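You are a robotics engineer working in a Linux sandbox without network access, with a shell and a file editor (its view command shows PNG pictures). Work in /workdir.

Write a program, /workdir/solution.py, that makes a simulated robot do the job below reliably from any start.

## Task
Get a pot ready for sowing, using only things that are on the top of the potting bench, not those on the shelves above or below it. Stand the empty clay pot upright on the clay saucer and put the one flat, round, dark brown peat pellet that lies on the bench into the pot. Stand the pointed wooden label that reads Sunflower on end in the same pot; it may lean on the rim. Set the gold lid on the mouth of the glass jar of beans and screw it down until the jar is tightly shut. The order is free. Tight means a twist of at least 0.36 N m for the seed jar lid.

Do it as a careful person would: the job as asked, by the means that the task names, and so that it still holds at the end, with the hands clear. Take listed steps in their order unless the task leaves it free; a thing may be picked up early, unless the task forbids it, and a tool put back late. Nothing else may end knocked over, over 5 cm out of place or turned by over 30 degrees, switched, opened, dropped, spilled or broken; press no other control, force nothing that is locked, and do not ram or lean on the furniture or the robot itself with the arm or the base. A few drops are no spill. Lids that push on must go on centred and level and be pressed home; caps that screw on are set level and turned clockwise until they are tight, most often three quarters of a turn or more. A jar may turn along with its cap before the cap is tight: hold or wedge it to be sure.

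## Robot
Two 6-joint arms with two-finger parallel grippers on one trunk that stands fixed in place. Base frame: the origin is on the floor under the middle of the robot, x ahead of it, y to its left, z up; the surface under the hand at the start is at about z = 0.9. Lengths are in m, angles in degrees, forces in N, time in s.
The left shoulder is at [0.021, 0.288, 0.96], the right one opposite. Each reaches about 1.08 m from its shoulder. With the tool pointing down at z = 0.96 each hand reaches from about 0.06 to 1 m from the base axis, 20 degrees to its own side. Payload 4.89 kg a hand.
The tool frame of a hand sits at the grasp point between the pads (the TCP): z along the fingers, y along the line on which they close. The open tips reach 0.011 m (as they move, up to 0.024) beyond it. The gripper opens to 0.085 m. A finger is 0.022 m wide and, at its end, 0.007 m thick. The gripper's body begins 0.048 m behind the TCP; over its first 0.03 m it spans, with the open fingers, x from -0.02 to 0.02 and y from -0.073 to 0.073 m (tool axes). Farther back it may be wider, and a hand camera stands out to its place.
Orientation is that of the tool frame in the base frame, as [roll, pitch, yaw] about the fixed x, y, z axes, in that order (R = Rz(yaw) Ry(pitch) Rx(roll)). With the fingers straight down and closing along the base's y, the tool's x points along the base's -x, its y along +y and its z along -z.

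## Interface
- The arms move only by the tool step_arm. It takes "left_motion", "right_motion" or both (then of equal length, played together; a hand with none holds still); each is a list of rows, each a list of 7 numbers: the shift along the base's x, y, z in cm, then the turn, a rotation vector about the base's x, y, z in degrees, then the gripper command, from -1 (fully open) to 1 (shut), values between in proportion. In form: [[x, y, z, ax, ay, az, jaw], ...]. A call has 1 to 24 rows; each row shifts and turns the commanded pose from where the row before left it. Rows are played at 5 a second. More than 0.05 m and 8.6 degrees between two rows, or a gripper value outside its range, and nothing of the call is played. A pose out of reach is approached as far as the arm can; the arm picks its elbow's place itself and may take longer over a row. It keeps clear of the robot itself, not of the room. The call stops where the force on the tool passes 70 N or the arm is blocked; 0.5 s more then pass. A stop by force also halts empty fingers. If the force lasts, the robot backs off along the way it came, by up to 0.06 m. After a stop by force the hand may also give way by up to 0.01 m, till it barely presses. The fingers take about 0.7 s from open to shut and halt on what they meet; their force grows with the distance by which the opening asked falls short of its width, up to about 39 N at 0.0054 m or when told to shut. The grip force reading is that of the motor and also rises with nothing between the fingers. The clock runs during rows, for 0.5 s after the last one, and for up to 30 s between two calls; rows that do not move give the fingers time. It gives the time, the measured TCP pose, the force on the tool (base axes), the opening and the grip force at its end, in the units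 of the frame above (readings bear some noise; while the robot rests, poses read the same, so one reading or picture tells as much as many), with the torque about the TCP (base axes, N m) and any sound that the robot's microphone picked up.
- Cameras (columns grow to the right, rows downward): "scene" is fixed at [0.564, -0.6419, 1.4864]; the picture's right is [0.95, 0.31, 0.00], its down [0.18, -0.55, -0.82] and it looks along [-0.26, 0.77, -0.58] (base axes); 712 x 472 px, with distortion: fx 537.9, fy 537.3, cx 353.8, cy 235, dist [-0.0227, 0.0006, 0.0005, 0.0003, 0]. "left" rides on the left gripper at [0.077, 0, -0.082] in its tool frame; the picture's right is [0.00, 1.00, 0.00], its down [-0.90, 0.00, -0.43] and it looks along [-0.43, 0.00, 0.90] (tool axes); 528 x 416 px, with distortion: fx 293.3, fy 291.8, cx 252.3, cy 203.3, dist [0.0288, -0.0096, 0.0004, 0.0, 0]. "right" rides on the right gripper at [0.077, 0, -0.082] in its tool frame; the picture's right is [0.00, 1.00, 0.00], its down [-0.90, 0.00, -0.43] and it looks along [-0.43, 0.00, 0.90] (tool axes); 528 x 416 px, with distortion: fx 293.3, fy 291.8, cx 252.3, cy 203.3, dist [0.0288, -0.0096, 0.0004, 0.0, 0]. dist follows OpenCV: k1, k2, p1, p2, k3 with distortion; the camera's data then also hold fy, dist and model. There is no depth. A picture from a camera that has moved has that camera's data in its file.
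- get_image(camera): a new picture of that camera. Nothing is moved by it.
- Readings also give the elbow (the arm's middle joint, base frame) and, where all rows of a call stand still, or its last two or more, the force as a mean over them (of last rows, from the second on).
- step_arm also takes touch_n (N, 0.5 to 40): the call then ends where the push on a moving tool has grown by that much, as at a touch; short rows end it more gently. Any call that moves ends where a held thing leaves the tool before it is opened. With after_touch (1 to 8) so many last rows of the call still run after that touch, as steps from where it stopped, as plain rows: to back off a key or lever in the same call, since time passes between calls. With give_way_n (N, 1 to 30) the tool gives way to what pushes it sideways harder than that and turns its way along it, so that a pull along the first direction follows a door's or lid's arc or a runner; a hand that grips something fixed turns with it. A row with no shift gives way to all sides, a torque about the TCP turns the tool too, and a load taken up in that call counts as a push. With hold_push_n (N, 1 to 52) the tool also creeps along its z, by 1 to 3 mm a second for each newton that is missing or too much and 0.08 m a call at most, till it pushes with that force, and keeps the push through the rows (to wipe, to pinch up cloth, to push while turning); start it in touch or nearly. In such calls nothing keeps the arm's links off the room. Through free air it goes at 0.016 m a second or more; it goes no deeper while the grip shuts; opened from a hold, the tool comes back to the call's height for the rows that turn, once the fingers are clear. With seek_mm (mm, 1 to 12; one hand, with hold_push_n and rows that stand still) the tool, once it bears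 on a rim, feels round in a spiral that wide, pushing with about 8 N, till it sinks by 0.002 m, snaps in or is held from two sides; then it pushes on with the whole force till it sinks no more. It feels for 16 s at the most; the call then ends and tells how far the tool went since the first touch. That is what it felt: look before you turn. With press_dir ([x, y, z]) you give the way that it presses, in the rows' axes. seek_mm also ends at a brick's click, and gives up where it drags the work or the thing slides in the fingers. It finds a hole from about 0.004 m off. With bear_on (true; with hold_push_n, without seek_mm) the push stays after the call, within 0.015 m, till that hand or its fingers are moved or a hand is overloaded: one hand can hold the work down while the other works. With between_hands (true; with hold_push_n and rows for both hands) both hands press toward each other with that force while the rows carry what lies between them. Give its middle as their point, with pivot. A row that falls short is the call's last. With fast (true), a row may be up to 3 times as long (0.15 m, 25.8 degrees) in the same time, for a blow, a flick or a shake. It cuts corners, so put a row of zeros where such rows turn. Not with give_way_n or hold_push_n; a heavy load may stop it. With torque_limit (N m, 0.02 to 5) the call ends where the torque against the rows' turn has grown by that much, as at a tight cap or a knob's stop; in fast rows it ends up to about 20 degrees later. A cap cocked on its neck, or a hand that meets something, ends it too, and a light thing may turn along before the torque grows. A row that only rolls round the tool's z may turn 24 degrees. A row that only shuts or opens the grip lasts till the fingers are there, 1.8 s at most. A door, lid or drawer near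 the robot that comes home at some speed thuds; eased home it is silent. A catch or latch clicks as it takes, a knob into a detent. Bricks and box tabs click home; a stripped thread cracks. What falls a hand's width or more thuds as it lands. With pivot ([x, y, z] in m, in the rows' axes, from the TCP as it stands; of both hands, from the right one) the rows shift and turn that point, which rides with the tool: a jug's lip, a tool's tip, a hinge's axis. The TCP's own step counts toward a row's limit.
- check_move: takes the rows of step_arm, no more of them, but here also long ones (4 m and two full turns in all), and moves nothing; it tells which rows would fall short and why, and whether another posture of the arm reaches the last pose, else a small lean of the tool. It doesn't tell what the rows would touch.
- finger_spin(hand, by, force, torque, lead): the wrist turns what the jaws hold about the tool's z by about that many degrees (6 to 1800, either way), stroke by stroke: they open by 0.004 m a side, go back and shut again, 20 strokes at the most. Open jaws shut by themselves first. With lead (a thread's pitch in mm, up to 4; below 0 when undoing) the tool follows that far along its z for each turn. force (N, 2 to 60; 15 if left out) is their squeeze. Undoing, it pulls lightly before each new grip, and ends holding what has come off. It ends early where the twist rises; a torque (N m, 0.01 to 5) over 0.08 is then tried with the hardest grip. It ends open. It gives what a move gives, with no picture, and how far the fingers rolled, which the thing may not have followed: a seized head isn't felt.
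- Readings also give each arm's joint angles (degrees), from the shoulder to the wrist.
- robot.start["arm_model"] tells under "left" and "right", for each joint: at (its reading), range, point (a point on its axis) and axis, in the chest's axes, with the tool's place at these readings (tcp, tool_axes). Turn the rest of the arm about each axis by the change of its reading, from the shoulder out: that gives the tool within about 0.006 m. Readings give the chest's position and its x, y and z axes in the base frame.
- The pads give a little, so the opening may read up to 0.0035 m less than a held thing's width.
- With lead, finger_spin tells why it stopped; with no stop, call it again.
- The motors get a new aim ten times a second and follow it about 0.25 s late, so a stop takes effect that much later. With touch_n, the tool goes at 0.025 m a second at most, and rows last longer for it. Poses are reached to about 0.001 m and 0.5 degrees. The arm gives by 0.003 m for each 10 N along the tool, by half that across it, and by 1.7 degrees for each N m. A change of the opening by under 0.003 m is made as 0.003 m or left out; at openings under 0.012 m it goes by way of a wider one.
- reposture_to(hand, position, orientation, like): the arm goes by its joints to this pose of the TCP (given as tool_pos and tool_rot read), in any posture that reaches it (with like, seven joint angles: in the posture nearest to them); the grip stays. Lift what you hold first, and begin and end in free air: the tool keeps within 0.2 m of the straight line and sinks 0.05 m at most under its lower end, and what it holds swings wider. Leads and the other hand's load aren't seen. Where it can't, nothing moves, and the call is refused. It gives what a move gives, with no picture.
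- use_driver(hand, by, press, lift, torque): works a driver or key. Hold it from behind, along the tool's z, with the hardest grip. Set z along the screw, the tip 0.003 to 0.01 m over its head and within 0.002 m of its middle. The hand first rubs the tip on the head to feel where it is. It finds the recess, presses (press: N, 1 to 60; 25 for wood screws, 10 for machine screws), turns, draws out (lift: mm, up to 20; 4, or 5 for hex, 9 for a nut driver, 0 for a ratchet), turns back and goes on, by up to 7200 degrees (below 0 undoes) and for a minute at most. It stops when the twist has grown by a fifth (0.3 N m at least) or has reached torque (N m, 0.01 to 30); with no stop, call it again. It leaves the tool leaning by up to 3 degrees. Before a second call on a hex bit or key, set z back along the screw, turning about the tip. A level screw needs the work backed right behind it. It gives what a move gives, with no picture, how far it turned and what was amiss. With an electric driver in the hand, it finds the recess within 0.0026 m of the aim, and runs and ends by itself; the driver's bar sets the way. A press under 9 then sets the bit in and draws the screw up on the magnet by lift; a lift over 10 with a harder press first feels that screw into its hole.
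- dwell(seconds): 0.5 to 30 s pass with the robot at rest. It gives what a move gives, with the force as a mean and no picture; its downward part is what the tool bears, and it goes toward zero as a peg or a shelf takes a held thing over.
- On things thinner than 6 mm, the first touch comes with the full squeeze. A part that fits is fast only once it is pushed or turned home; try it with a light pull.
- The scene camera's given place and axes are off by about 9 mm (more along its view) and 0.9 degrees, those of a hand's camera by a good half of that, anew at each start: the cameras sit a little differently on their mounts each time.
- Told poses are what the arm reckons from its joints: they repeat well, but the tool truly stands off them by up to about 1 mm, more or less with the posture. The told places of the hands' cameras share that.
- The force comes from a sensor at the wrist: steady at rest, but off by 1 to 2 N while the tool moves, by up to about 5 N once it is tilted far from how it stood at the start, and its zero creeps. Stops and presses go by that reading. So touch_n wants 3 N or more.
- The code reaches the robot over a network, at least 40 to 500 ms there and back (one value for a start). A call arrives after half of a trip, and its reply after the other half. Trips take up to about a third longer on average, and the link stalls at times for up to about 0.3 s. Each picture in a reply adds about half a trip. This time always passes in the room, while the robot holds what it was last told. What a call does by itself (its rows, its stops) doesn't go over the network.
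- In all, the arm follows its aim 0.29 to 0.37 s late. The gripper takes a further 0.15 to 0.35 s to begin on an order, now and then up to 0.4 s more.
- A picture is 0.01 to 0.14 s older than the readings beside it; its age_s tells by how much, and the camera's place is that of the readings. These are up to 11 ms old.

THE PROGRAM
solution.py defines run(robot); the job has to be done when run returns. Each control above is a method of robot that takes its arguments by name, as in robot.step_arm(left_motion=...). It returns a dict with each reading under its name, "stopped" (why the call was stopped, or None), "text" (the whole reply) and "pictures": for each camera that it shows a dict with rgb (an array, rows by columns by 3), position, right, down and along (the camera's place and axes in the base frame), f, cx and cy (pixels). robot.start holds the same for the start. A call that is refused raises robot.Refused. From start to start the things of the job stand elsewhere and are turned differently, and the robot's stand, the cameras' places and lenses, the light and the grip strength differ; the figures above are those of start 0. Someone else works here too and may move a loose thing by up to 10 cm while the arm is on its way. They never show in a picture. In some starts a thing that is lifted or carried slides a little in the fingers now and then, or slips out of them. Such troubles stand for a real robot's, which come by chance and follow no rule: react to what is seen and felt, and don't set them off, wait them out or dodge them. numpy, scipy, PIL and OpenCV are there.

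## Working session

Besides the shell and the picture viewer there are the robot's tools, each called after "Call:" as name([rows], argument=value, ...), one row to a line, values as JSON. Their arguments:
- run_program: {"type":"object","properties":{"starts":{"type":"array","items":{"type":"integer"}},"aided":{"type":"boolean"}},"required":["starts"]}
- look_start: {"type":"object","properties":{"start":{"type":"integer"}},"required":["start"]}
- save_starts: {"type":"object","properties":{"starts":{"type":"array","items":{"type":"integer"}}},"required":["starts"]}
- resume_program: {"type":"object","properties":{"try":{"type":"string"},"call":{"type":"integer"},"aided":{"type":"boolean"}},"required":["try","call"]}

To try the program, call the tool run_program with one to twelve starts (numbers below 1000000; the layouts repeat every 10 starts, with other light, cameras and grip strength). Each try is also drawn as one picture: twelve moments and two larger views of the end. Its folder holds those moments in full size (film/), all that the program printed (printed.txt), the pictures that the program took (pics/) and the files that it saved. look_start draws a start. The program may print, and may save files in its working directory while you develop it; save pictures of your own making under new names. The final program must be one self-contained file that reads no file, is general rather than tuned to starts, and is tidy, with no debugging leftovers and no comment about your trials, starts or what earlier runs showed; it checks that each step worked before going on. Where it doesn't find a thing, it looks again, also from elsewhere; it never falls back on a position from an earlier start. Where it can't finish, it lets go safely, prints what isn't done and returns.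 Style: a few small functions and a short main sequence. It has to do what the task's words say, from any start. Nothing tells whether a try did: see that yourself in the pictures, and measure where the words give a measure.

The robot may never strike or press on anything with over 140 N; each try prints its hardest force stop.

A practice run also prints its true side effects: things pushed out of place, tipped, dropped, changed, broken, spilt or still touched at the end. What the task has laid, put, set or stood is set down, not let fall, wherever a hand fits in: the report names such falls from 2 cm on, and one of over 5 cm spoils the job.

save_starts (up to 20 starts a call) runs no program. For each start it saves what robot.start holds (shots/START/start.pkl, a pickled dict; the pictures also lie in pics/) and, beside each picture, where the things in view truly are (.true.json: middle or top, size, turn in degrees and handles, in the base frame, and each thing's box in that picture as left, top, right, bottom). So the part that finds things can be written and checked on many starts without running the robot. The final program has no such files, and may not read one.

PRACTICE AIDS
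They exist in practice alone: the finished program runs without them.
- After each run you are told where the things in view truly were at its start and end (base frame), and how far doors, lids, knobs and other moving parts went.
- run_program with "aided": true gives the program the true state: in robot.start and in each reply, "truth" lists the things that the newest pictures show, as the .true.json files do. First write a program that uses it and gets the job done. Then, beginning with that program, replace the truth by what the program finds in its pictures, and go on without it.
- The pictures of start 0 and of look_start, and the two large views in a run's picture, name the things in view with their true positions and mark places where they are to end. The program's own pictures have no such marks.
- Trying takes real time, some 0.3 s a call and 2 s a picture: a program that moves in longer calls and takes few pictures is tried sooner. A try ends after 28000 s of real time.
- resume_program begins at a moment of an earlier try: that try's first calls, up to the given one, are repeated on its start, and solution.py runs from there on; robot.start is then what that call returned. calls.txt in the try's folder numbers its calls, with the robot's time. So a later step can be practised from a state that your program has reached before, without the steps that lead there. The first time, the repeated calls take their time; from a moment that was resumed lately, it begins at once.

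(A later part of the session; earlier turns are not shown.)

```bash
cd /workdir && cat src/20_arm.py src/30_room.py src/35_look.py
```

```text
# ---------------------------------------------------------------- arm model

def tool_axes(poses):
    """Rotation matrices (columns: the tool's x, y, z) of poses."""
    ahead, tilt = heading(poses[..., 3]), np.radians(poses[..., 4:5])
    y, z = np.cross(UP, ahead), ahead * np.sin(tilt) - UP * np.cos(tilt)
    return np.stack([np.cross(y, z), y, z], -1)


def tip_reach(opening):
    """How far the fingertips reach beyond the TCP."""
    return np.interp(opening, [0.018, 0.03, 0.04, 0.058, 0.07, 0.085], [0.0243, 0.0237, 0.0225, 0.0192, 0.0161, 0.0106])


def hand_balls(opening):
    """The gripper, its camera and the wrist as balls (x, y, z, radius) in the tool frame."""
    half, tip = opening / 2, tip_reach(opening)
    balls = [(0, 0, -0.075, 0.025), (-0.044, 0, -0.107, 0.022), (0.083, 0, -0.094, 0.019)]
    balls += [(0, 0, z, 0.041) for z in (-0.125, -0.16, -0.2, -0.235, -0.261)]
    for s in (-1, 1):
        balls += [(x, s * (half + 0.005), z, 0.006) for x in (-0.006, 0.006) for z in (tip - 0.006, tip - 0.022)]
        balls += [(0, s * (half + 0.013), -0.038, 0.019), (0, s * 0.05, -0.058, 0.021), (0, s * 0.048, -0.082, 0.021)]
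    return np.array(balls)


def arm_balls(sign, poses, tool_balls):
    """Centres and radii of balls that cover an arm at poses, and how far (m) its joints are from their limits."""
    axes = tool_axes(poses)
    shoulder = np.array([0.06, 0.42 * sign, 0.96])
    wrist = poses[..., :3] - 0.242 * axes[..., 2]
    out = wrist - shoulder
    offset = np.arcsin(np.clip(0.134 / np.hypot(out[..., 0], out[..., 1]), -1, 1))
    radial = heading(np.degrees(np.arctan2(out[..., 1], out[..., 0]) + sign * offset))
    inward = sign * np.cross(radial, UP)
    link = sign * np.cross(inward, axes[..., 2])
    bend = np.linalg.norm(link, axis=-1)
    link = link / bend[..., None]
    knuckle = wrist - 0.1 * link
    forearm_end = knuckle - 0.127 * inward
    far, high = np.sum((forearm_end - shoulder) * radial, -1), forearm_end[..., 2] - shoulder[2]
    span = np.hypot(far, high)
    lift = np.arctan2(high, far) + np.arccos(np.clip((span**2 + 0.425**2 - 0.392**2) / (0.85 * span), -1, 1))
    elbow = shoulder + 0.425 * (np.cos(lift)[..., None] * radial + np.sin(lift)[..., None] * UP)
    roll = np.arccos(np.clip(-np.sum(axes[..., 0] * link, -1), -1, 1))
    upper = 0.138 * inward
    tubes = [(wrist, knuckle, 2, 0.045), (knuckle, forearm_end, 3, 0.048), (forearm_end, elbow, 7, 0.046),
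             (elbow, elbow + upper, 2, 0.064), (elbow + upper, shoulder + upper, 5, 0.062)]
    links = np.stack([a + (b - a) * (i + 1) / n for a, b, n, _ in tubes for i in range(n)], -2)
    hand = poses[..., None, :3] + np.einsum("...ij,kj->...ki", axes, tool_balls[:, :3])
    folded = (np.linalg.norm(hand[..., None, :, :] - links[..., 4:7, None, :], axis=-1) - tool_balls[:, 3]).min((-2, -1))
    slack = np.min([0.808 - span, span - 0.2, far - 0.1, (bend - 0.3) / 4, (np.radians(168) - roll) / 2, folded - 0.082], axis=0)
    radii = np.r_[tool_balls[:, 3], [r for _, _, n, r in tubes for _ in range(n)]]
    return np.concatenate([hand, links], -2), radii, slack


def between(waypoints, count):
    """Poses spread along the straight pieces through waypoints (..., n, 5), count to a piece."""
    share = np.linspace(0, 1, count + 1)[1:, None]
    starts, ends = waypoints[..., :-1, None, :], waypoints[..., 1:, None, :]
    return (starts + (ends - starts) * share).reshape(*waypoints.shape[:-2], -1, 5)


class Hand:
    """One arm: its readings, its straight moves and its camera."""

    def __init__(self, robot, side):
        self.robot, self.side, self.sign = robot, side, 1 if side == "left" else -1
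        self.reply = robot.start
        self.asked_place, self.asked_turn, self.asked_width = self.read("tool_pos"), self.turn, OPEN
        self.holds = None                  # the name of what it carries
        self.origin = None                 # the pose at which it took that
        self.load = np.zeros((0, 4))       # balls that cover what it holds, in the tool frame
        self.mount = np.zeros(6)           # correction of the camera's place and turn, in its own axes
        self.calibrated = False
        self.wood = None                   # the bench's colour as this camera shows it

    def read(self, name):
        return np.array(self.reply[f"{self.side}_{name}"])

    @property
    def width(self):
        return float(self.read("grip_width"))

    @property
    def turn(self):
        return Rotation.from_euler("xyz", self.read("tool_rot"), degrees=True)

    @property
    def pose(self):
        _, y, z = self.turn.as_matrix().T
        yaw = np.degrees(np.arctan2(-y[0], y[1]))
        return self.unwound([*self.read("tool_pos"), yaw, np.degrees(np.arctan2(z @ heading(yaw), -z[2]))])

    def middle_yaw(self, point):
        """The yaw at which the wrist, over a point, is midway between its stops."""
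        dx, dy = point[..., 0] - 0.06, point[..., 1] - 0.42 * self.sign
        return np.degrees(np.arctan2(dy, dx) + self.sign * np.arcsin(np.clip(0.134 / np.hypot(dx, dy), -1, 1)))

    def unwound(self, pose):
        """The pose with its yaw counted so that turning to it does not cross the wrist's stop."""
        pose = np.array(pose, float)
        pose[..., 3] = self.middle_yaw(pose) + wrap(pose[..., 3] - self.middle_yaw(pose))
        return pose

    def grips(self):
        return self.width > GRIPS[self.holds].narrowest

    def balls(self, poses, opening=None):
        opening = self.width if opening is None else opening
        return arm_balls(self.sign, poses, np.vstack([hand_balls(opening), self.load]))

    def motion(self, steps):
        jaw = float(np.clip(1 - 2 * self.asked_width / OPEN, -1, 1))
        return {f"{self.side}_motion": [[*(100 * float(v) for v in step[:3]), *map(float, step[3:]), jaw] for step in steps]}

    def play(self, steps, **options):
        """Play rows (shift in m, turn in degrees). Returns why the robot stopped early, or None."""
        for first in range(0, len(steps), 24):
            self.reply = self.robot.step_arm(**self.motion(steps[first:first + 24]), **options)
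            if self.reply["stopped"] or "hold_push_n" in options:
                self.asked_place, self.asked_turn = self.read("tool_pos"), self.turn
                return self.reply["stopped"]
        for step in np.array(steps, float):
            self.asked_place, self.asked_turn = self.asked_place + step[:3], Rotation.from_rotvec(step[3:], degrees=True) * self.asked_turn
        return None

    def steps_to(self, goal, pace, swing=7.5):
        """Rows that lead straight to a pose by at most pace (m) and swing (degrees) each."""
        start, goal = np.r_[self.asked_place, self.pose[3:]], self.unwound(goal)
        askew = self.asked_turn * Rotation.from_matrix(tool_axes(start)).inv()
        change = goal - start
        count = int(max(np.linalg.norm(change[:3]) / pace, (np.linalg.norm(change[3:]) + np.degrees(askew.magnitude())) / swing)) + 1
        poses = np.vstack([start, between(np.array([start, goal]), count)])
        turns = Rotation.from_rotvec(np.linspace(askew.as_rotvec(), 0, count + 1)) * Rotation.from_matrix(tool_axes(poses))
        return np.hstack([np.diff(poses[:, :3], axis=0), (turns[1:] * turns[:-1].inv()).as_rotvec(degrees=True)])

    def move(self, goal, pace, **options):
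        return self.play(self.steps_to(goal, pace), **options)

    def glide(self, goal, pace=0.03):
        """A move that must be within reach and must not meet anything."""
        if "fall short" in self.robot.check_move(**self.motion(self.steps_to(goal, 0.08, 20.0)))["text"]:
            raise Setback(f"the {self.side} arm does not reach that way")
        stopped = self.move(goal, pace)
        if stopped:
            raise Setback(stopped)
        if np.linalg.norm(self.read("tool_pos") - self.asked_place) > 0.0025:
            self.asked_place, self.asked_turn = self.read("tool_pos"), self.turn

    def feel(self, goal, pace=0.002, force=4.0):
        """Go slowly towards a pose. Returns whether the tool touched something on the way."""
        return bool(self.move(goal, pace, touch_n=force))

    def grip(self, width):
        if width != self.asked_width:
            self.asked_width = width
            self.play(np.zeros((1, 6)))
        return self.width


def shifted(poses, offsets):
    poses = np.array(poses, float)
    poses[..., :3] += offsets
    return poses



# ---------------------------------------------------------------- keeping clear

class Room:
    """Both hands and what is known of the bench: the things of the job and the clutter round them."""

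    def __init__(self, robot):
        self.left, self.right = Hand(robot, "left"), Hand(robot, "right")
        self.places = {}                               # name -> [x, y, z of the foot, yaw] of what no hand holds
        self.clutter = np.ones(GRID_SHAPE)             # distance from each cell to other things on the bench
        self.mapped = False
        self.settled = set()                           # the things that are where the job wants them
        self.lost = set(THINGS)                        # those that have to be searched for
        self.empty_floor = None                        # the redness of the pot's floor with nothing on it
        self.setbacks = 0
        self.random = np.random.default_rng(0)

    def other(self, hand):
        return self.right if hand is self.left else self.left

    def map_clutter(self, views):
        """Clutter is what stands on the bench, is no thing of the job and shows bare wood in none of the views."""
        cells = GRID_ORIGIN + (np.moveaxis(np.indices(GRID_SHAPE), 0, -1) + 0.5) * GRID_CELL
        rows = cells.reshape(GRID_SHAPE[0], -1, 3)
        shown, bare = np.zeros((2, *rows.shape[:2]), bool)
        for view in views:
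            wood = (np.maximum(np.abs(view.red), np.abs(view.yellow)) < 0.1) & (view.light > -1.0)
            seen = view.sees(rows)
            shown |= seen
            bare |= seen & (view.sample(cv2.erode(wood.astype(np.float32), np.ones((7, 7))), rows) > 0.99)
        solid = (shown & ~bare).reshape(GRID_SHAPE) & (cells[..., 0] > 0.38)
        for name, place in self.places.items():
            solid &= np.hypot(cells[..., 0] - place[0], cells[..., 1] - place[1]) > radius_of(name) + 0.02
        solid = np.logical_and.accumulate(ndimage.binary_opening(solid, np.ones((2, 2, 1))), axis=2)
        solid[..., 9:] |= ndimage.binary_dilation(solid[..., 9:], np.ones((7, 7, 1)))      # tall things may overhang
        self.clutter = ndimage.distance_transform_edt(~solid, GRID_CELL) - GRID_CELL / 2
        self.mapped = True

    def from_things(self, points, ignore):
        """Distance of points from the things of the job, taken as upright cylinders."""
        x, y, z = np.moveaxis(points, -1, 0)
        nearest = np.ones(x.shape)
        for name, place in self.places.items():
            radius, top = radius_of(name), place[2] + top_of(name)
            if name == "label" and place[2] > BENCH:
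                radius, top = 0.032, place[2] + LABEL_LENGTH
            if name not in ignore:
                nearest = np.minimum(nearest, past_corner(np.hypot(x - place[0], y - place[1]) - radius, z - top))
        return nearest

    def clearance(self, hand, poses, ignore=(), opening=None, other=None):
        """Least distance (m) of an arm at poses from the sure obstacles, and its nearness to the roughly known clutter."""
        centres, radii, slack = hand.balls(poses, opening)
        x, y, z = np.moveaxis(centres, -1, 0)
        caps = 0.028 * (radii > 0.047)                 # the joints' housings stand out from the links
        room = np.min([past_corner(SHELF_Z - z, SHELF_X - x) + 0.008, 0.89 - x, 0.66 - np.abs(y) + np.maximum(0.25 - x, 0),
                       z - BENCH + 0.015 * (radii < 0.015) + np.maximum(0.2 - x, 0), self.from_things(centres, ignore) - caps], axis=0)
        if "arm" not in ignore:
            others, sizes, _ = other or self.other(hand).balls(self.other(hand).pose)
            apart = cdist(centres.reshape(-1, 3), others) - sizes * np.where(sizes > 0.042, 1.25, 1.0)
            room = np.minimum(room, apart.min(1).reshape(room.shape))
        cells = np.moveaxis((centres - GRID_ORIGIN) / GRID_CELL - 0.5, -1, 0)
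        clutter = ndimage.map_coordinates(self.clutter, cells, order=1, mode="nearest") + np.maximum(cells[2] - GRID_SHAPE[2], 0) * GRID_CELL
        nearness = np.clip(1 - (clutter - radii - caps) / 0.015, 0, 3) * np.interp(z - radii, [0.95, 1.0], [0.6, 0.08])
        return np.minimum((room - radii).min(-1), slack + 0.008), nearness.max(-1)

    def risk(self, hand, poses, **conditions):
        """0 for poses with room to spare, about 1 at a touch, and over 10 beyond."""
        sure, nearness = self.clearance(hand, poses, **conditions)
        return np.maximum(1 - sure / 0.015, 0)**2 + nearness + 10.0 * (sure < 0)

    def choose(self, costs, what):
        """The index of the lowest cost. After setbacks chance has a say, so that a new try differs from the last."""
        if costs.min() >= 10:
            raise Setback(f"no room to {what}")
        return np.argmin(costs + self.random.random(len(costs)) * min(0.1 * self.setbacks, 0.4))

    def route(self, hand, goal, ignore):
        """Waypoints of a clear way to a pose: straight, or bent at two points found by a random search."""
        start, goal = hand.pose, hand.unwound(goal)
        count = int(max(np.linalg.norm((goal - start)[:3]) / 0.04, np.abs(goal - start)[3:].max() / 18, 6))
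        best = start + (goal - start) * np.linspace(0, 1, 4)[:, None]
        ends = self.risk(hand, np.array([start, goal]), ignore=ignore)
        if self.risk(hand, between(best, count), ignore=ignore).max() <= ends.max() + 0.02 < 1:
            return [goal]
        for spread in (1.0, 1.0, 0.6, 0.4, 0.25, 0.15, 0.08):
            ways = np.repeat(best[None], 100, 0)
            noise = self.random.normal(size=(99, 2, 5)) * (self.random.random((99, 2, 5)) < 0.6)
            ways[1:, 1:3] += noise * spread * [0.12, 0.12, 0.05, 45, 25]
            ways[..., 4] = np.clip(ways[..., 4], *sorted((start[4], goal[4])))
            ways[:, 1:3] = hand.unwound(ways[:, 1:3])
            poses = between(ways, count)
            pieces = np.linalg.norm(np.diff(ways, axis=1) * [1, 1, 1, 0.001, 0.002], axis=-1)
            risks = self.risk(hand, poses, ignore=ignore)
            height = 20 * (poses[..., 2] - BENCH) * (hand.holds is not None)          # what is held is carried low
            best = ways[((np.repeat(pieces / count, count, 1) * (1 + 20 * risks + height)).sum(1) + risks.max(1)).argmin()]
        sure = self.clearance(hand, np.vstack([start, between(best, 2 * count)]), ignore=ignore)[0]
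        if sure.min() < min(sure[0], 0) - 0.001:
            raise Setback(f"no clear way for the {hand.side} hand")
        return best[1:]

    def go(self, hand, goal, ignore=()):
        for waypoint in self.route(hand, goal, ignore):
            hand.glide(waypoint, 0.025 if hand.holds else 0.045)

    def park(self, hand):
        spot = np.array([0.34, 0.40 * hand.sign, 1.16, 0.0, 0.0])
        if np.linalg.norm(hand.pose[:3] - spot[:3]) > 0.02:
            self.go(hand, spot)


def past_corner(a, b):
    """Distance from a square corner for a point that lies a and b outside its two faces."""
    return np.where((a > 0) & (b > 0), np.hypot(a, b), np.maximum(a, b))


def poses_at(point, yaws, tilt=0.0, ahead=0.0):
    """Poses of the given yaws whose TCP lies so far ahead of a point."""
    yaws = np.asarray(yaws, float)
    return np.column_stack([point[:3] + ahead * heading(yaws), yaws, np.full(len(yaws), tilt)])


def at_height(poses, z):
    poses = np.array(poses, float)
    poses[..., 2] = z
    return poses


# ---------------------------------------------------------------- looking

def look(room, hand):
    balls = []
    for arm, margin in ((hand, 0.005), (room.other(hand), 0.0)):
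        centres, radii, _ = arm.balls(arm.pose)
        balls += zip(centres, radii + margin)
    return View(hand.robot.get_image(camera=hand.side)["pictures"][hand.side], hand, balls)


def around(place, reach=0.135):
    return np.clip(np.repeat(place[:2], 2) + np.array([-1, 1, -1, 1]) * reach, np.repeat(WORK_AREA[::2], 2), np.repeat(WORK_AREA[1::2], 2))


def spot(view, name, area=WORK_AREA):
    """A sighting that tells at least roughly where a thing is, or None."""
    sighting = None if name == "jar" else find(view, name, area)
    return sighting or (find(view, ROUGHLY[name], area) if name in ROUGHLY else None)


def search(room, names):
    """Look over the bench from above for things, in each round from other spots. The first round maps the clutter too."""
    best, views, first = {}, [], not room.mapped
    for scatter in (0.0, 0.0, 1.0, 1.0, 1.0, 1.0):
        hand = room.right if len(views) % 8 else room.left
        room.park(room.other(hand))
        for x, y in SURVEY_SPOTS:
            pose = np.array([x, y * hand.sign, 1.17, 0.0, 0.0]) + room.random.uniform(-1, 1, 5) * [0.02, 0.07, 0.03, 50, 0] * scatter
            room.go(hand, pose)
            views.append(look(room, hand))
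            for name in names:
                sighting = spot(views[-1], name)
                worth = sighting.fit * sighting.seen / np.linalg.norm(views[-1].eye - sighting.place[:3]) if sighting else 0.0
                if worth > best.get(name, 0.0):
                    best[name], room.places[name] = worth, at_height(sighting.place, POT_FOOT if sighting.name == "stack" else BENCH)
                    room.lost -= {name}
        if first and len(views) == 8:
            room.map_clutter(views)
        if room.mapped and len(best) == len(names):
            return


def notice(room, view, name):
    """Sight a thing near its last place, and note any other loose thing in the picture that has been moved."""
    for other, place in list(room.places.items()):
        if other != name and other not in room.settled:
            sighting = spot(view, other, around(place))
            if sighting and gap(sighting.place, place) > 0.02:
                room.places[other] = sighting.place
    place = room.places[name]
    sighting = find(view, name, around(place), place[2])
    rough = sighting or spot(view, name, around(place))
    if rough:
        room.places[name] = at_height(rough.place, place[2])
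    return sighting


def awkwardness(room, hand, poses, name):
    """A small cost for turning the wrist far, and for having another thing between the camera and this one."""
    sight = at_height(poses[:, :3] - 0.04 * heading(poses[:, 3]), room.places[name][2] + 0.06)
    turning = np.abs(hand.unwound(poses)[:, 3] - hand.pose[3])
    return turning / 1500 + 0.3 * np.clip(1 - room.from_things(sight, (name, *RESTS_ON.get(name, ()))) / 0.025, 0, 1)


def locate(room, hand, name, stance=FROM_BEHIND, z=HOVER, yaws=YAWS):
    """Look at a thing from close by until it is where the hand expected it; after a miss, from higher up and another side."""
    missed, lost = [], False
    for _ in range(7):
        place = room.places[name]
        poses = poses_at(at_height(place, z), yaws, *stance)
        if lost:
            poses = np.vstack([poses_at(at_height(place, height), YAWS, ahead=0.02) for height in (HOVER, HOVER + 0.08)])
        costs = room.risk(hand, poses) + awkwardness(room, hand, poses, name) + 3 * (1.2 - poses[:, 2]) * lost
        costs += sum(0.4 * np.maximum(1 - np.abs(wrap(poses[:, 3] - yaw)) / 70, 0) for yaw in missed)
        room.go(hand, poses[room.choose(costs, f"look at the {name}")])
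        sighting = notice(room, look(room, hand), name)
        if sighting and not lost and gap(sighting.place, place) < (0.005 if stance == FROM_ABOVE else 0.012):
            return sighting
        lost = room.places[name] is place
        missed += [hand.pose[3]] * (not sighting)
    room.lost |= {name}
    raise Setback(f"the {name} is not to be seen")


def calibrate(room, hand, names):
    """Find how a camera truly sits on its hand, from views of one thing from several sides and heights."""
    names = [name for name in names if name not in room.lost]
    if not names:
        raise Setback(f"nothing to set the {hand.side} camera by")
    name, sightings = names[room.setbacks % len(names)], []
    room.park(room.other(hand))
    for turn, z, ahead in ((0, HOVER, 0.0), (0, 0.965, 0.0), (-100, HOVER, 0.0), (100, HOVER, 0.0), (50, HOVER, 0.04)) * 2:
        place = room.places[name]
        poses = poses_at(at_height(place, z), YAWS, ahead=ahead)
        costs = room.risk(hand, poses) + np.abs(wrap(YAWS - hand.middle_yaw(place) - turn)) / 100
        if costs.min() > 3:
            continue
        room.go(hand, poses[costs.argmin()])
        sighting = notice(room, look(room, hand), name)
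        if sighting:
            sightings = sightings * (gap(sighting.place, place) < 0.03) + [sighting]
        if len(sightings) >= 5:
            mount, misfit = fit_mount(sightings)
            if misfit < 0.6:
                hand.mount, hand.calibrated = mount, True
                return
    raise Setback(f"the {hand.side} camera could not be set by the {name}")
```

```bash
cd /workdir && cat src/40_handle.py src/45_pot.py
```

```text
# ---------------------------------------------------------------- taking and leaving

def grasps_of(name, place):
    """Poses at which the fingers lie round a thing; a label is taken by its edges, with its point towards the camera."""
    point = place[:3] + GRIPS[name].height * UP
    if name == "label":
        return poses_at(point - LABEL_GRIP * heading(place[3]), place[3] + 180 + np.arange(-14, 15, 2))
    return poses_at(point, YAWS)


def grasp_costs(room, hand, name, place=None, ignore=(), other=None):
    place = room.places[name] if place is None else place
    grasps = grasps_of(name, place)
    ways = np.stack([grasps, at_height(grasps, (grasps[0, 2] + HOVER) / 2), at_height(grasps, HOVER)])
    costs = room.risk(hand, ways, ignore=(name, *RESTS_ON.get(name, ()), *ignore), opening=GRIPS[name].opening, other=other).max(0)
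    return grasps, costs + (name == "label") * np.abs(wrap(grasps[:, 3] - place[3] - 180)) / 25


def better_hand(room, name):
    """The hand that has more room to take a thing and to bring it to the saucer."""
    over = poses_at(at_height(room.places["saucer"], HOVER), YAWS)
    hands = (room.right, room.left)
    costs = [grasp_costs(room, hand, name, ignore=("arm",))[1].min() + room.risk(hand, over, ignore=("arm",)).min() + 0.5 * (hand is room.left) for hand in hands]
    hand = hands[room.choose(np.array(costs), f"take the {name}")]
    room.park(room.other(hand))
    return hand


def close_on(room, hand, name):
    """Shut the fingers round a thing, which they must then feel."""
    grip = GRIPS[name]
    hand.grip(grip.narrowest - 0.005)
    hand.holds, hand.load, hand.origin = name, np.array(grip.balls), hand.pose
    room.places.pop(name, None)
    check_hold(hand)


def check_hold(hand):
    if not hand.grips():
        raise Setback(f"the {hand.holds} is not in the hand")


def reach_for(room, hand, name, yaw=None):
    """Bring the open fingers round a thing, looking at it again on the way down."""
    hand.grip(OPEN)
    foot = room.places[name][2]
    for z in (HOVER, min(foot + GRIPS[name].height + 0.04, HOVER)):
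        locate(room, hand, name, FROM_ABOVE if foot > BENCH else FROM_BEHIND, z)
    grasps, costs = grasp_costs(room, hand, name)
    grasp = grasps[room.choose(costs + awkwardness(room, hand, grasps, name), f"take the {name}")]
    grasp[3] = grasp[3] if yaw is None else yaw
    hand.grip(GRIPS[name].opening)
    room.go(hand, shifted(grasp, 0.028 * UP))
    if name == "label":                    # so thin that the fingertips have to brush the bench
        hand.glide(shifted(grasp, 0.005 * UP))
        hand.feel(shifted(grasp, -0.004 * UP), 0.001)
    elif hand.feel(grasp, 0.004):
        raise Setback(f"the fingers met something on their way to the {name}")


def lift(hand, height):
    hand.glide(shifted(hand.pose, height * UP), 0.008)
    check_hold(hand)


def release(room, hand, place, opening):
    hand.grip(opening)
    room.places[hand.holds] = np.array(place, float)
    hand.holds, hand.load = None, np.zeros((0, 4))


def withdraw(hand):
    """Back the empty fingers out of whatever they are round or in."""
    pose = hand.pose
    with suppress(Setback):
        if pose[4] > 20:
            hand.glide(shifted(pose, -0.07 * heading(pose[3]) + 0.004 * UP), 0.015)
        elif pose[2] < HOVER - 0.002:
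            hand.glide(at_height(pose, HOVER), 0.015)
    hand.grip(OPEN)


def let_go(room, hand):
    """After a setback: put back what the hand still holds, and leave it open and clear."""
    if hand.holds and hand.grips():
        with suppress(Setback):
            if gap(hand.pose, hand.origin) > 0.01:
                hand.glide(at_height(hand.pose, max(hand.pose[2], HOVER if hand.pose[4] < 20 else 1.09)), 0.008)
            room.go(hand, shifted(hand.origin, 0.022 * UP), ignore=RESTS_ON.get(hand.holds, ()))
        if hand.grips():
            hand.feel(at_height(hand.pose, hand.origin[2] - 0.005), 0.004)
    if hand.holds:
        room.lost |= {hand.holds}
        release(room, hand, [*hand.pose[:2], BENCH, 0.0], GRIPS[hand.holds].opening)
    elif hand.width > hand.asked_width + 0.002:
        hand.grip(min(hand.width + 0.02, OPEN))
    withdraw(hand)


# ---------------------------------------------------------------- the pot

def flats_yaw(room, hand):
    """The pot grips like a hexagon: turn the fingers round it until they lie on two opposite flats, and let go again."""
    for side in (1, -2, 0):
        close_on(room, hand, "pot")
        width, pose = hand.width, hand.pose
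        release(room, hand, [*pose[:2], pose[2] - GRIPS["pot"].height, 0.0], OPEN)
        if width < 0.0715 or not side:
            withdraw(hand)
            return pose[3]
        if side == 1:
            off_flat = np.copysign(30 - np.degrees(np.arccos(min(width / 0.08, 1.0))), hand.middle_yaw(pose) - pose[3])
        hand.glide(pose + [0, 0, 0, side * off_flat, 0])


def inside(top, z, radius):
    """Redness and brightness on a level disc in the pot, from a sighting straight down into it."""
    points = at_height(top.place[:3], z) + np.sqrt(np.linspace(0.05, 1, 8))[:, None, None] * radius * heading(YAWS)
    return top.view.sample(top.view.red, points), top.view.sample(top.view.light, points)


def floor_redness(top):
    return np.median(inside(top, POT_FLOOR + top_of("pellet"), 0.015)[0])


def check_stack(room, hand):
    """Check that the pot stands in the middle of the saucer: its rim shows from above, the saucer's from the side."""
    top = locate(room, hand, "pot", FROM_ABOVE)
    room.empty_floor = room.empty_floor or floor_redness(top)
    poses = poses_at(at_height(top.place, HOVER + 0.01), YAWS, ahead=-0.02)
    for _ in range(3):
        k = room.choose(room.risk(hand, poses) + awkwardness(room, hand, poses, "pot"), "look at the saucer")
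        room.go(hand, poses[k])
        view = look(room, hand)
        view.hide(body("pot", top.place))
        saucer = Sighting(view, "saucer", [*top.place[:2], BENCH, 0.0])
        if saucer.fit > 0.6 and saucer.seen > 0.2 and gap(saucer.place, top.place) < 0.009:
            room.places["saucer"] = saucer.place
            room.settled |= {"pot", "saucer"}
            return
        poses = poses[np.abs(wrap(poses[:, 3] - poses[k, 3])) > 45]
    raise Setback("the pot does not stand in the middle of the saucer")


def stand_pot(room):
    hand = better_hand(room, "pot")
    reach_for(room, hand, "pot")
    reach_for(room, hand, "pot", flats_yaw(room, hand))
    close_on(room, hand, "pot")
    lift(hand, 0.028)
    over = poses_at(at_height(room.places["saucer"], hand.pose[2]), YAWS)
    yaws = YAWS[room.risk(hand, over, ignore=("saucer",)) < 5]
    saucer = locate(room, hand, "saucer", (0.0, 0.04), hand.pose[2], yaws if len(yaws) else YAWS).place
    goal = np.r_[saucer[:2], POT_FOOT + GRIPS["pot"].height, hand.pose[3], 0.0]
    room.go(hand, at_height(goal, hand.pose[2]), ignore=("saucer",))
    touched = hand.feel(shifted(goal, -0.008 * UP))
    check_hold(hand)
    if not touched:
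        raise Setback("the pot did not come to rest")
    release(room, hand, [*hand.pose[:2], POT_FOOT, 0.0], OPEN)
    withdraw(hand)
    check_stack(room, hand)


def look_into_pot(room, hand, z=HOVER):
    """A sighting straight down into the pot, which has to be still on the saucer."""
    top = locate(room, hand, "pot", FROM_ABOVE, z)
    if gap(top.place, room.places["saucer"]) > 0.012:
        room.settled -= {"pot", "saucer"}
        raise Setback("the pot is no longer where it was stood")
    return top


def check_contents(room, hand, name):
    """Check that the pellet darkens the pot's floor, or that the label shows pale in its mouth."""
    room.lost |= {name}
    if name == "pellet":
        there = floor_redness(look_into_pot(room, hand)) < room.empty_floor - 0.11
    else:
        red, light = inside(look_into_pot(room, hand, HOVER + 0.03), POT_FOOT + top_of("pot"), 0.03)
        there = np.mean((red < 0.2) & (light > -0.8)) > 0.04
    if not there:
        raise Setback(f"the {name} is not in the pot")
    room.lost -= {name}
    room.settled |= {name}


def drop_pellet(room):
    hand = better_hand(room, "pellet")
    reach_for(room, hand, "pellet")
    close_on(room, hand, "pellet")
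    lift(hand, 0.02)
    pot = look_into_pot(room, hand).place
    overs = poses_at(at_height(pot, HOVER), YAWS)
    costs = room.risk(hand, np.stack([overs, at_height(overs, IN_POT_Z)]), ignore=("pot", "saucer")).max(0)
    over = overs[room.choose(costs + awkwardness(room, hand, overs, "pot"), "put the pellet into the pot")]
    room.go(hand, over)
    hand.feel(at_height(over, IN_POT_Z), 0.004, 3.0)
    check_hold(hand)
    if hand.pose[2] > IN_POT_Z + 0.003:
        raise Setback("the pellet does not go into the pot")
    release(room, hand, [*pot[:2], POT_FLOOR, 0.0], 0.0445)
    hand.grip(0.03)                        # any wider, the fingers would draw the pot up with them
    withdraw(hand)
    check_contents(room, hand, "pellet")


def draw_label_clear(room, hand):
    """Pinch a label that lies too near other things with the corners of the leaning fingers, and draw it to a freer place."""
    label, opening = locate(room, hand, "label").place, GRIPS["label"].opening
    pinches = np.array([[*label[:3] + along * heading(label[3]), label[3] + turn, tilt]
                        for along in (-0.045, 0.0, 0.032) for turn in (0, 180) for tilt in (-45, -30, 30, 45)])
    axes = tool_axes(pinches)
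    pinches[:, :3] -= tip_reach(opening) * axes[..., 2] + 0.011 * np.sign(pinches[:, 4:]) * axes[..., 0]
    pulls, costs = 0.07 * heading(YAWS[::3]), []
    for pull in pulls:
        ways = np.stack([shifted(pinches, offset) for offset in (0.03 * UP, 0.0, pull / 2, pull, pull + 0.03 * UP)])
        free = min(room.from_things(body("label", label) + share * pull, ("label",)).min() for share in (0.25, 0.5, 0.75, 1.0))
        costs.append(room.risk(hand, ways, ignore=("label",), opening=opening).max(0) + np.abs(pinches[:, 4]) / 200
                     + grasp_costs(room, hand, "label", shifted(label, pull))[1].min() + np.clip(1 - free / 0.01, 0, 5))
    pull, pinch = divmod(room.choose(np.concatenate(costs), "draw the label clear"), len(pinches))
    hand.grip(opening)
    room.go(hand, shifted(pinches[pinch], 0.03 * UP))
    hand.feel(shifted(pinches[pinch], -0.004 * UP))
    hand.grip(0.0)
    hand.glide(shifted(hand.pose, pulls[pull] + 0.002 * UP), 0.008)
    hand.grip(opening)
    hand.glide(shifted(hand.pose, 0.03 * UP))
    room.places["label"] = shifted(label, pulls[pull])


def hang_label(room, hand):
    """Swing the label just taken until it hangs point down, as its weight would else lever it out of the fingertips."""
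    pose = hand.pose
    hangs = np.vstack([poses_at(at_height(pose, z), pose[3] + YAWS / 2, LABEL_TILT) for z in (1.035, 1.09)])
    ways = between(np.stack([np.broadcast_to(pose, hangs.shape), hangs], 1), 8)
    costs = room.risk(hand, ways).max(1) + np.abs(hangs[:, 3] - pose[3]) / 300 + (hangs[:, 2] - BENCH)
    if costs.min() < 1.5:
        hand.glide(hangs[costs.argmin()])


def stand_label(room):
    if min(grasp_costs(room, hand, "label", ignore=("arm",))[1].min() for hand in (room.left, room.right)) >= 10:
        room.park(room.left)
        draw_label_clear(room, room.right)
    hand = better_hand(room, "label")
    pot = look_into_pot(room, hand).place
    ends = poses_at(at_height(pot, POT_FLOOR + top_of("pellet")), YAWS, LABEL_TILT)
    ends[:, :3] -= tool_axes(ends) @ LABEL_TIP
    ways = np.stack([shifted(ends, offset) for offset in (0.075 * UP, LABEL_AHEAD * heading(YAWS), -0.06 * heading(YAWS))])
    reach_for(room, hand, "label")
    close_on(room, hand, "label")
    lift(hand, 0.016)
    hang_label(room, hand)
    costs = room.risk(hand, ways, ignore=("pot", "saucer", "pellet")).max(0) + (wrap(YAWS - hand.middle_yaw(pot)) / 200)**2
    end = ends[room.choose(costs + awkwardness(room, hand, ends, "pot"), "stand the label in the pot")]
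    room.go(hand, shifted(end, 0.078 * UP))
    ahead = LABEL_AHEAD * heading(end[3])
    for offset, pace in ((0.016 * UP, 0.005), (ahead + 0.003 * UP, 0.003), (ahead - 0.005 * UP, 0.002)):
        if hand.feel(shifted(end, offset), pace, 3.0):
            break
    if hand.pose[2] > end[2] + 0.035:
        check_hold(hand)
        raise Setback("the label does not go into the pot")
    release(room, hand, [*(pot[:3] + 2 * ahead)[:2], POT_FLOOR + top_of("pellet"), 0.0], 0.04)
    withdraw(hand)
    check_contents(room, hand, "label")
```

```bash
cd /workdir && cat src/50_jar.py src/90_main.py exp/debug.py build.sh lg.sh
```

```text
# ---------------------------------------------------------------- the jar

def screwing_plans(room):
    """Ways to shut the jar: their cost, the hand that turns, its yaw at the start of a stroke, and the other hand's pose."""
    jar, plans = room.places["jar"], []
    turns = np.stack([poses_at(at_height(jar, z), YAWS) for z in (SEATED_Z - PITCH, HOVER)])
    looks = poses_at(at_height(jar, HOVER), YAWS, *FROM_ABOVE)
    holds = np.vstack([poses_at(at_height(jar, z), YAWS, tilt, -0.01) for tilt, z in JAR_HOLDS])
    ways = np.stack([shifted(holds, -back * heading(holds[:, 3])) for back in (0.0, 0.035, 0.07)])
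    for turner in (room.left, room.right):
        holder = room.other(turner)
        costs = room.risk(holder, ways, ignore=("arm", "jar"), opening=OPEN).max(0) + 0.3 * (turner is room.right)
        costs += (wrap(holds[:, 3] - holder.middle_yaw(jar)) / 250)**2
        for k in np.argsort(costs)[:30]:
            held = holder.balls(holds[k], 0.058)
            risks = room.risk(turner, turns, ignore=("jar", "lid"), opening=0.068, other=held).max(0)
            strokes = np.max([np.roll(risks, back) for back in range(STROKE // 10 + 1)], axis=0)
            besides = grasp_costs(room, turner, "lid", other=held)[1].min() + room.risk(turner, looks, other=held).min()
            plans.append((costs[k] + strokes.min() + besides, turner, YAWS[strokes.argmin()], holds[k]))
    return plans


def plan_screwing(room):
    plans = screwing_plans(room)
    return plans[room.choose(np.array([plan[0] for plan in plans]), "hold the jar")][1:]


def hold_jar(room, holder, hold):
    """Take the jar from the side while the other hand watches from above. Returns where the jar then stands."""
    watcher, planned = room.other(holder), room.places["jar"]
    looks = poses_at(at_height(planned, HOVER), YAWS, *FROM_ABOVE)
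    costs = np.max([room.risk(watcher, looks, other=holder.balls(shifted(hold, -back * heading(hold[3])))) for back in (0.0, 0.07)], axis=0)
    post = looks[room.choose(costs + awkwardness(room, watcher, looks, "jar"), "watch the jar")]
    room.go(watcher, post)
    room.go(holder, shifted(hold, -0.07 * heading(hold[3])))
    sighting = notice(room, look(room, watcher), "jar")
    if not sighting or gap(sighting.place, planned) > 0.008:
        raise Setback("the jar is not where it was")
    if holder.feel(shifted(hold, sighting.place[:3] - planned[:3]), 0.005, 5.0):
        raise Setback("the fingers met something on their way round the jar")
    if not 0.054 < holder.grip(0.048) < 0.063:
        raise Setback("the jar is not in the hand")
    held = Sighting(look(room, watcher), "jar", sighting.place)
    if held.fit > 0.7 and held.seen > 0.3 and gap(held.place, sighting.place) < 0.004:
        room.places["jar"] = held.place
    return room.places["jar"]


def seat_lid(hand, seat):
    """Lower the lid over the jar's mouth, feeling round for it if the lid comes to lie on the rim."""
    hand.feel(shifted(seat, -0.005 * UP), 0.001)
    if hand.pose[2] > SEATED_Z + 0.003 and hand.grips():
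        hand.play(np.zeros((5, 6)), hold_push_n=8, seek_mm=5)
    check_hold(hand)
    if abs(hand.pose[2] - SEATED_Z) > 0.003:
        raise Setback("the lid does not sit on the jar")
    hand.grip(0.068)
    hand.glide(at_height(hand.pose, SEATED_Z))


def stroke(hand, idle_force, idle_torque):
    """Grip the lid, turn it clockwise by one stroke or until it is tight, and turn the open fingers back. Returns the twist."""
    hand.grip(0.0)
    turned = twist = 0.0
    while turned < STROKE and twist < TIGHT:
        step = min(STROKE - turned, np.clip((TIGHT - twist) / 0.04, 2.0, 12.0))
        aside = 0.0002 * (hand.read("contact_force") - idle_force)[:2]          # giving way finds the jar's axis
        hand.play([[*aside, -step / 360 * PITCH, 0, 0, 0], [0, 0, 0, 0, 0, -step], np.zeros(6), np.zeros(6)])
        turned, twist = turned + step, hand.read("ft_torque")[2] - idle_torque
    hand.grip(0.068)
    hand.play([[0, 0, 0, 0, 0, turned / 6]] * 6)
    return twist


def screw_down(room, hand, idle):
    """Turn the lid until it is tight. One that neither gets tight nor holds against a light pull stays in the hand."""
    twists = [0.0]
    while len(twists) < 10 and twists[-1] < TIGHT and min(twists[-2:]) < FIRM:
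        twists.append(stroke(hand, *idle))
    if twists[-1] < FIRM:
        hand.grip(0.0)
        if not hand.feel(at_height(hand.pose, HOVER), force=6.0):
            raise Setback("the lid does not take hold on the jar")
    release(room, hand, at_height(room.places["jar"], SEATED_Z - GRIPS["lid"].height), 0.068)
    if twists[-1] < FIRM:
        raise Setback("the lid does not get tight")


def shut_jar(room):
    turner = plan_screwing(room)[0]
    room.park(room.other(turner))
    locate(room, turner, "jar", FROM_ABOVE)
    turner, yaw, hold = plan_screwing(room)
    holder = room.other(turner)
    if gap(holder.pose, hold) < 0.15:
        room.park(holder)
    seat = np.r_[hold_jar(room, holder, hold)[:2], SEATED_Z, yaw, 0.0]
    reach_for(room, turner, "lid")
    close_on(room, turner, "lid")
    lift(turner, 0.02)
    room.go(turner, at_height(seat, HOVER))
    idle = turner.read("contact_force"), turner.read("ft_torque")[2]
    seat_lid(turner, seat)
    screw_down(room, turner, idle)
    withdraw(turner)
    holder.grip(OPEN)
    withdraw(holder)
    room.settled |= {"lid", "jar"}


def shut_jar_early(room):
    """Shut the jar first if the pot would be more in the way on the saucer than where it stands."""
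    pot, costs = room.places["pot"], []
    for room.places["pot"] in (at_height(room.places["saucer"], POT_FOOT), pot):
        costs.append(min(plan[0] for plan in screwing_plans(room)))
    if costs[0] > costs[1] + 0.15:
        locate(room, better_hand(room, "pot"), "pot")
        shut_jar(room)


# ---------------------------------------------------------------- the job

# The thing that each step puts in its place, the step, what else it needs, and what has to be in place before it.
STEPS = (
    ("lid", shut_jar_early, ("jar", "pot", "saucer"), ()),
    ("pot", stand_pot, ("saucer",), ()),
    ("pellet", drop_pellet, ("pot",), ("pot",)),
    ("lid", shut_jar, ("jar",), ()),
    ("label", stand_label, ("pot",), ("pot", "pellet")),
)


def prepare(room, names):
    """Find the things that are missing, be it in the pot, and see that both cameras are calibrated."""
    for name in room.lost.intersection(names, ("pellet", "label")):
        room.places[name] = at_height(room.places["pot"], POT_FLOOR)
        with suppress(Setback):
            room.park(room.left)
            check_contents(room, room.right, name)
    if room.lost.intersection(names):
        search(room, sorted(room.lost))
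    for name in room.lost.intersection(names):
        raise Setback(f"the {name} was not found")
    for hand, targets in ((room.left, ("lid", "saucer", "pellet")), (room.right, ("label", "saucer", "pellet"))):
        if not hand.calibrated:
            calibrate(room, hand, targets)


def attempt(room, name, step, needs):
    """Do one step, and leave both hands empty and clear if it goes wrong."""
    try:
        prepare(room, (name, *needs))
        if name not in room.settled:
            step(room)
    except Setback as setback:
        print(f"Setback: {setback}")
        room.setbacks += 1
        for hand in sorted((room.left, room.right), key=lambda hand: hand.pose[4]):
            let_go(room, hand)


def run(robot):
    room = Room(robot)
    for name, step, needs, after in STEPS * 3:
        for _ in range(2):
            if name not in room.settled and room.settled.issuperset(after):
                attempt(room, name, step, needs)
    for hand in (room.left, room.right):
        with suppress(Setback):
            room.park(hand)
    undone = [name for name, *_ in STEPS if name not in room.settled]
    print(f"Not in place: {', '.join(undone)}." if undone else "Done.")


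# ---- development only
import pickle, time, traceback
_N = {'clay pot': 'pot', 'clay saucer': 'saucer', 'peat pellet': 'pellet', 'plant label': 'label', 'seed jar': 'jar', 'seed jar lid': 'lid'}
_T, _LOG, _SHOTS, _ST = {}, [], [], {'n': 0, 'depth': 0, 'room': None}
np.set_printoptions(precision=4, suppress=True, linewidth=220)
def _log(*a): _LOG.append('  ' * _ST['depth'] + ' '.join(str(v) for v in a))
def _truth(r):
    for t in r.get('truth', []):
        if t['name'] in _N and 0.8 < t['centre'][2] < 1.3 and abs(t['centre'][1]) < 0.65:
            n = _N[t['name']]; new = (*t['centre'][:2], t['foot_top_z'][0], t['yaw'], t['tilt'])
            if n in _T and new != _T[n]: _log('   *', n, new)
            _T[n] = new
class _Proxy:
    def __init__(s, robot): s.r, s.start, s.Refused = robot, robot.start, robot.Refused; _truth(robot.start)
    def step_arm(s, **k):
        r = s.r.step_arm(**k); _ST['n'] += 1
        side = 'left' if 'left_motion' in k else 'right'; rows = k[side + '_motion']
        extra = [l[:150] for l in r['text'].split('\n') if 'heard' in l or 'since the first' in l or 'short' in l]
        h = Hand(s, side); h.reply = r
        c = _ST.get(side); c = (np.array(s.start[side + '_tool_pos']) if c is None else c) + np.sum(rows, 0)[:3] / 100
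        dev = (1000 * (h.pose[:3] - c)).round(1); _ST[side] = h.pose[:3] if r['stopped'] or len(k) > 2 else c
        _log(f"#{_ST['n']} t{r['t']:.0f} {side[0]} n{len(rows)}", {a: b for a, b in k.items() if 'motion' not in a} or '', h.pose[:3], h.pose[3:].round(1), 'w', r[side + '_grip_width'], 'F', r[side + '_contact_force'], 'Tz', r[side + '_ft_torque'][2], (r['stopped'] or '')[:130], *extra)
        _truth(r); return r
    def check_move(s, **k):
        r = s.r.check_move(**k); _ST['n'] += 1
        if 'short' in r['text']: _log(f"#{_ST['n']} CHECK", r['text'][-200:])
        return r
    def get_image(s, **k):
        r = s.r.get_image(**k); _ST['n'] += 1; _log(f"#{_ST['n']} image {len(_SHOTS)}"); _truth(r)
        h = getattr(_ST['room'], k['camera']); p = dict(r['pictures'][h.side]); p['rgb'] = cv2.imencode('.png', p['rgb'])[1]
        _SHOTS.append(dict(side=h.side, pos=h.read('tool_pos'), rot=h.read('tool_rot'), width=h.width, load=h.load, other=(lambda o: (o.read('tool_pos'), o.read('tool_rot'), o.width))(_ST['room'].other(h)), mount=h.mount, pic=p, truth=dict(_T), places=dict(_ST['room'].places), tag=_ST.get('tag')))
        return r
def _trace(name):
    f = globals()[name]
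    def g(*a, **k):
        _log('>', name, *[v for v in a if isinstance(v, (str, tuple, list))]); _ST['depth'] += 1; old = _ST.get('tag'); _ST['tag'] = name + ':' + ','.join(v for v in a if isinstance(v, str))
        try:
            out = f(*a, **k)
            if isinstance(out, Sighting):
                t = _T.get(out.name)
                _log('= seen', out.name, out.place, f'fit {out.fit:.2f} seen {out.seen:.2f}', 'err', None if t is None else (1000 * (out.place[:2] - t[:2])).round(1))
            elif name in ("stroke", "plan_screwing", "flats_yaw"): _log('=', out)
            elif name == 'search': _log('=', a[0].places)
            elif name == 'calibrate': _log('=', a[1].mount)
            return out
        except Setback as e:
            _log('! Setback', e); raise
        finally: _ST['depth'] -= 1; _ST['tag'] = old
    globals()[name] = g
for _n in 'search notice locate calibrate reach_for close_on release let_go flats_yaw check_stack check_contents hang_label draw_label_clear stroke look_into_pot stand_pot drop_pellet stand_label plan_screwing hold_jar seat_lid screw_down shut_jar'.split():
    if _n in globals(): _trace(_n)
STEPS = tuple((s[0], globals()[[n for n in ('shut_jar_early', 'shut_jar', 'stand_pot', 'drop_pellet', 'stand_label') if n == s[1].__name__][0]], *s[2:]) for s in STEPS)
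_init = Room.__init__
def _init2(s, robot): _init(s, robot); _ST['room'] = s
Room.__init__ = _init2
_run = run
def run(robot):
    t0 = time.time()
    try: _run(_Proxy(robot))
    except Exception: print(traceback.format_exc()[-900:])
    finally:
        open('log.txt', 'w').write('\n'.join(_LOG)); pickle.dump(_SHOTS, open('shots.pkl', 'wb'))
        print('calls', _ST['n'], 'pics', len(_SHOTS), 'real', round(time.time() - t0), 'cpu', round(time.process_time()))
#!/bin/sh
cd /workdir
cat src/*.py "$@" > solution.py
python3 -c "import ast,sys; ast.parse(open('solution.py').read())" && python3 -m pyflakes solution.py 2>/dev/null; wc -l solution.py
#!/bin/sh
# lg.sh run from-pattern to-pattern [max]
awk -v a="$2" -v b="$3" '!on && $0~a {on=1; print; next} on && $0~b {print; exit} on {print}' runs/$1/log.txt | sed 's/^ *//; s/stopped in row \([0-9]*\) ([a-z]* hand): the force on the tool changed.*/TOUCH\1/; s/np.float64//g; s/  */ /g; s/\[ /[/g; s/ \]/]/g' | cut -c1-${W:-150} | head -${4:-80}
```

```bash
cd /workdir && ls runs | tail -30; ls runs/016* -d; ls $(ls -d runs/016* | head -1); grep -n "def stand_label" -A28 src_ctx3/45_pot.py
```

```text
011_start9
012_start3
012_start4
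012_start5
012_start6
012_start8
013_start0
014_start7
015_start15
015_start20
015_start21
015_start3
015_start4
015_start5
016_start20
016_start21
016_start22
016_start23
016_start24
016_start25
016_start26
016_start27
016_start28
016_start29
017_start6
018_start21
018_start24
018_start27
018_start28
018_start29
runs/016_start20
runs/016_start21
runs/016_start22
runs/016_start23
runs/016_start24
runs/016_start25
runs/016_start26
runs/016_start27
runs/016_start28
runs/016_start29
calls.txt
film
film.png
log.txt
pics
printed.txt
shots.pkl
solution.py
92:def stand_label(room):
93-    hand = better_hand(room, "label")
94-    pot = look_into_pot(room, hand).place
95-    ends = poses_at(at_height(pot, POT_FLOOR + top_of("pellet")), YAWS, LABEL_TILT)
96-    ends[:, :3] -= tool_axes(ends) @ LABEL_TIP
97-    ways = np.stack([ends, shifted(ends, 0.075 * UP), shifted(ends, -0.07 * heading(YAWS))])
98-    reach_for(room, hand, "label")
99-    close_on(room, hand, "label")
100-    lift(hand, 0.02)
101-    costs = room.risk(hand, ways, ignore=("pot", "saucer", "pellet")).max(0) + (wrap(YAWS - hand.middle_yaw(pot)) / 200)**2
102-    end = ends[room.choose(costs + awkwardness(room, hand, ends, "pot"), "stand the label in the pot")]
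103-    room.go(hand, shifted(end, 0.078 * UP))
104-    hand.feel(shifted(end, -0.004 * UP), 0.004, 3.0)
105-    if hand.pose[2] > end[2] + 0.02:
106-        check_hold(hand)
107-        raise Setback("the label does not go into the pot")
108-    release(room, hand, [*pot[:2], POT_FLOOR + top_of("pellet"), end[3]], 0.04)
109-    withdraw(hand)
110-    room.settled |= {"label"}
111-    top = look_into_pot(room, hand)
```

```bash
cd /workdir && cat data.py | head -80; cat t16.py; cat t20.py
```

```text
import pickle, glob, cv2, numpy as np, types, sys
src=''.join(open(f).read() for f in sorted(glob.glob('/workdir/src/*.py')))
S=types.ModuleType('S'); exec(compile(src,'src','exec'),S.__dict__)
class FakeRobot: start={f"{s}_{k}":v for s in ("left","right") for k,v in (("tool_pos",[0.4,0,1.2]),("tool_rot",[180,0,180]),("grip_width",0.085))}
def load(run):
    shots=pickle.load(open(f'{run}/shots.pkl','rb'))
    for s in shots: s['pic']['rgb']=cv2.imdecode(s['pic']['rgb'],1)
    return shots
def hands(): return {k:S.Hand(FakeRobot,k) for k in ('left','right')}
def view(s,H):
    h=H[s['side']]; h.reply={f"{h.side}_tool_pos":s['pos'],f"{h.side}_tool_rot":s['rot'],f"{h.side}_grip_width":s['width']}
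    h.load=s.get('load',np.zeros((0,4)))
    c,r,_=h.balls(h.pose); balls=list(zip(c,r+0.005))
    if 'other' in s:
        o=H['left' if h.side=='right' else 'right']; o.reply=dict(zip([f"{o.side}_tool_pos",f"{o.side}_tool_rot",f"{o.side}_grip_width"],s['other'])); o.load=np.zeros((0,4))
        c,r,_=o.balls(o.pose); balls+=list(zip(c,r))
    if 'mount' in s: h.mount=s['mount']; h.calibrated=bool(np.any(s['mount']))
    return S.View(s['pic'],h,balls)
RUNS=sorted(glob.glob('/workdir/runs/007_*'),key=lambda r:int(r.split('start')[1]))

def zoom(v,centre,half=90,scale=3,img=None):
    p=v.project(np.array(centre)).astype(int)
    im=cv2.copyMakeBorder(v.picture['rgb'] if img is None else img,300,300,300,300,cv2.BORDER_CONSTANT)
    o=p-half
    im=cv2.resize(im[o[1]+300:o[1]+300+2*half,o[0]+300:o[0]+300+2*half],None,fx=scale,fy=scale,interpolation=cv2.INTER_CUBIC)
    def dot(pts,col,r=1):
        for q in pts: cv2.circle(im,tuple(int(round(u)) for u in (q-o+.5)*scale-.5),r,col,-1)
    return im,dot
def grey(m,lo=-.3,hi=1.3): return np.repeat(np.clip((m-lo)/(hi-lo)*255,0,255).astype(np.uint8)[...,None],3,-1)

def fake_room(r,C=None):
    C=C or pickle.load(open('/workdir/clutter.pkl','rb'))
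    room=S.Room(FakeRobot); room.clutter,pl=C[r]; room.places={k:np.array(v) for k,v in pl.items()}
    for h in (room.left,room.right): put(h,[0.34,0.4*h.sign,1.16,0,0])
    return room
def put(h,pose,w=0.085):
    from scipy.spatial.transform import Rotation
    pose=np.array(pose,float)
    h.reply={f"{h.side}_tool_pos":pose[:3],f"{h.side}_tool_rot":Rotation.from_matrix(S.tool_axes(pose)).as_euler('xyz',degrees=True),f"{h.side}_grip_width":w}
from data import *
import sys
for run in sorted(glob.glob(sys.argv[1])):
    shots=load(run); H=hands(); line=run[-8:]
    for i,s in enumerate(shots):
        v=view(s,H); t=s['truth']
        if s['tag'] and 'pot' in s['tag'] and t['pot'][2]>0.902 and np.hypot(*(v.eye[:2]-t['pot'][:2]))<0.02:
            c=np.array([*t['pot'][:2],0.0])
            def disc(z,r,m): return v.sample(m,c+z*S.UP+np.sqrt(np.linspace(0.05,1,8))[:,None,None]*r*S.heading(S.YAWS))
            red=disc(0.92,0.015,v.red); light=disc(0.92,0.015,v.light)
            mr,ml=disc(0.975,0.03,v.red),disc(0.975,0.03,v.light)
            st='P' if np.hypot(*(np.array(t['pellet'][:2])-t['pot'][:2]))<0.01 else '-'
            st+='L' if t['label'][4]>20 else '-'
            line+=f" | {st} r{np.median(red):.2f} l{np.median(light):.2f} s{np.mean((mr<0.15)&(ml>-0.6)):.2f}"
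    print(line)
from data import *
np.set_printoptions(precision=2,suppress=True,linewidth=250)
room=fake_room(RUNS[7]); room.places['pot']=np.array([0.6414,-0.1945,0.905,0]); room.places['label']=np.array([0.572,-0.1921,0.9,88.75]); del room.places['pellet']
for h in (room.right,room.left): print(S.grasp_costs(room,h,'label',ignore=('arm',))[1])
S.locate=lambda room,h,n: types.SimpleNamespace(place=room.places[n])
ch=room.choose
def c2(c,w): print(w,np.sort(c)[:5],divmod(c.argmin(),24)); return ch(c,w)
room.choose=c2; h=room.right; h.grip=lambda w:None; room.go=lambda h,p:print('go',p); h.feel=lambda p:None; h.glide=lambda *a:None
S.draw_label_clear(room,h); print(room.places['label'])
```

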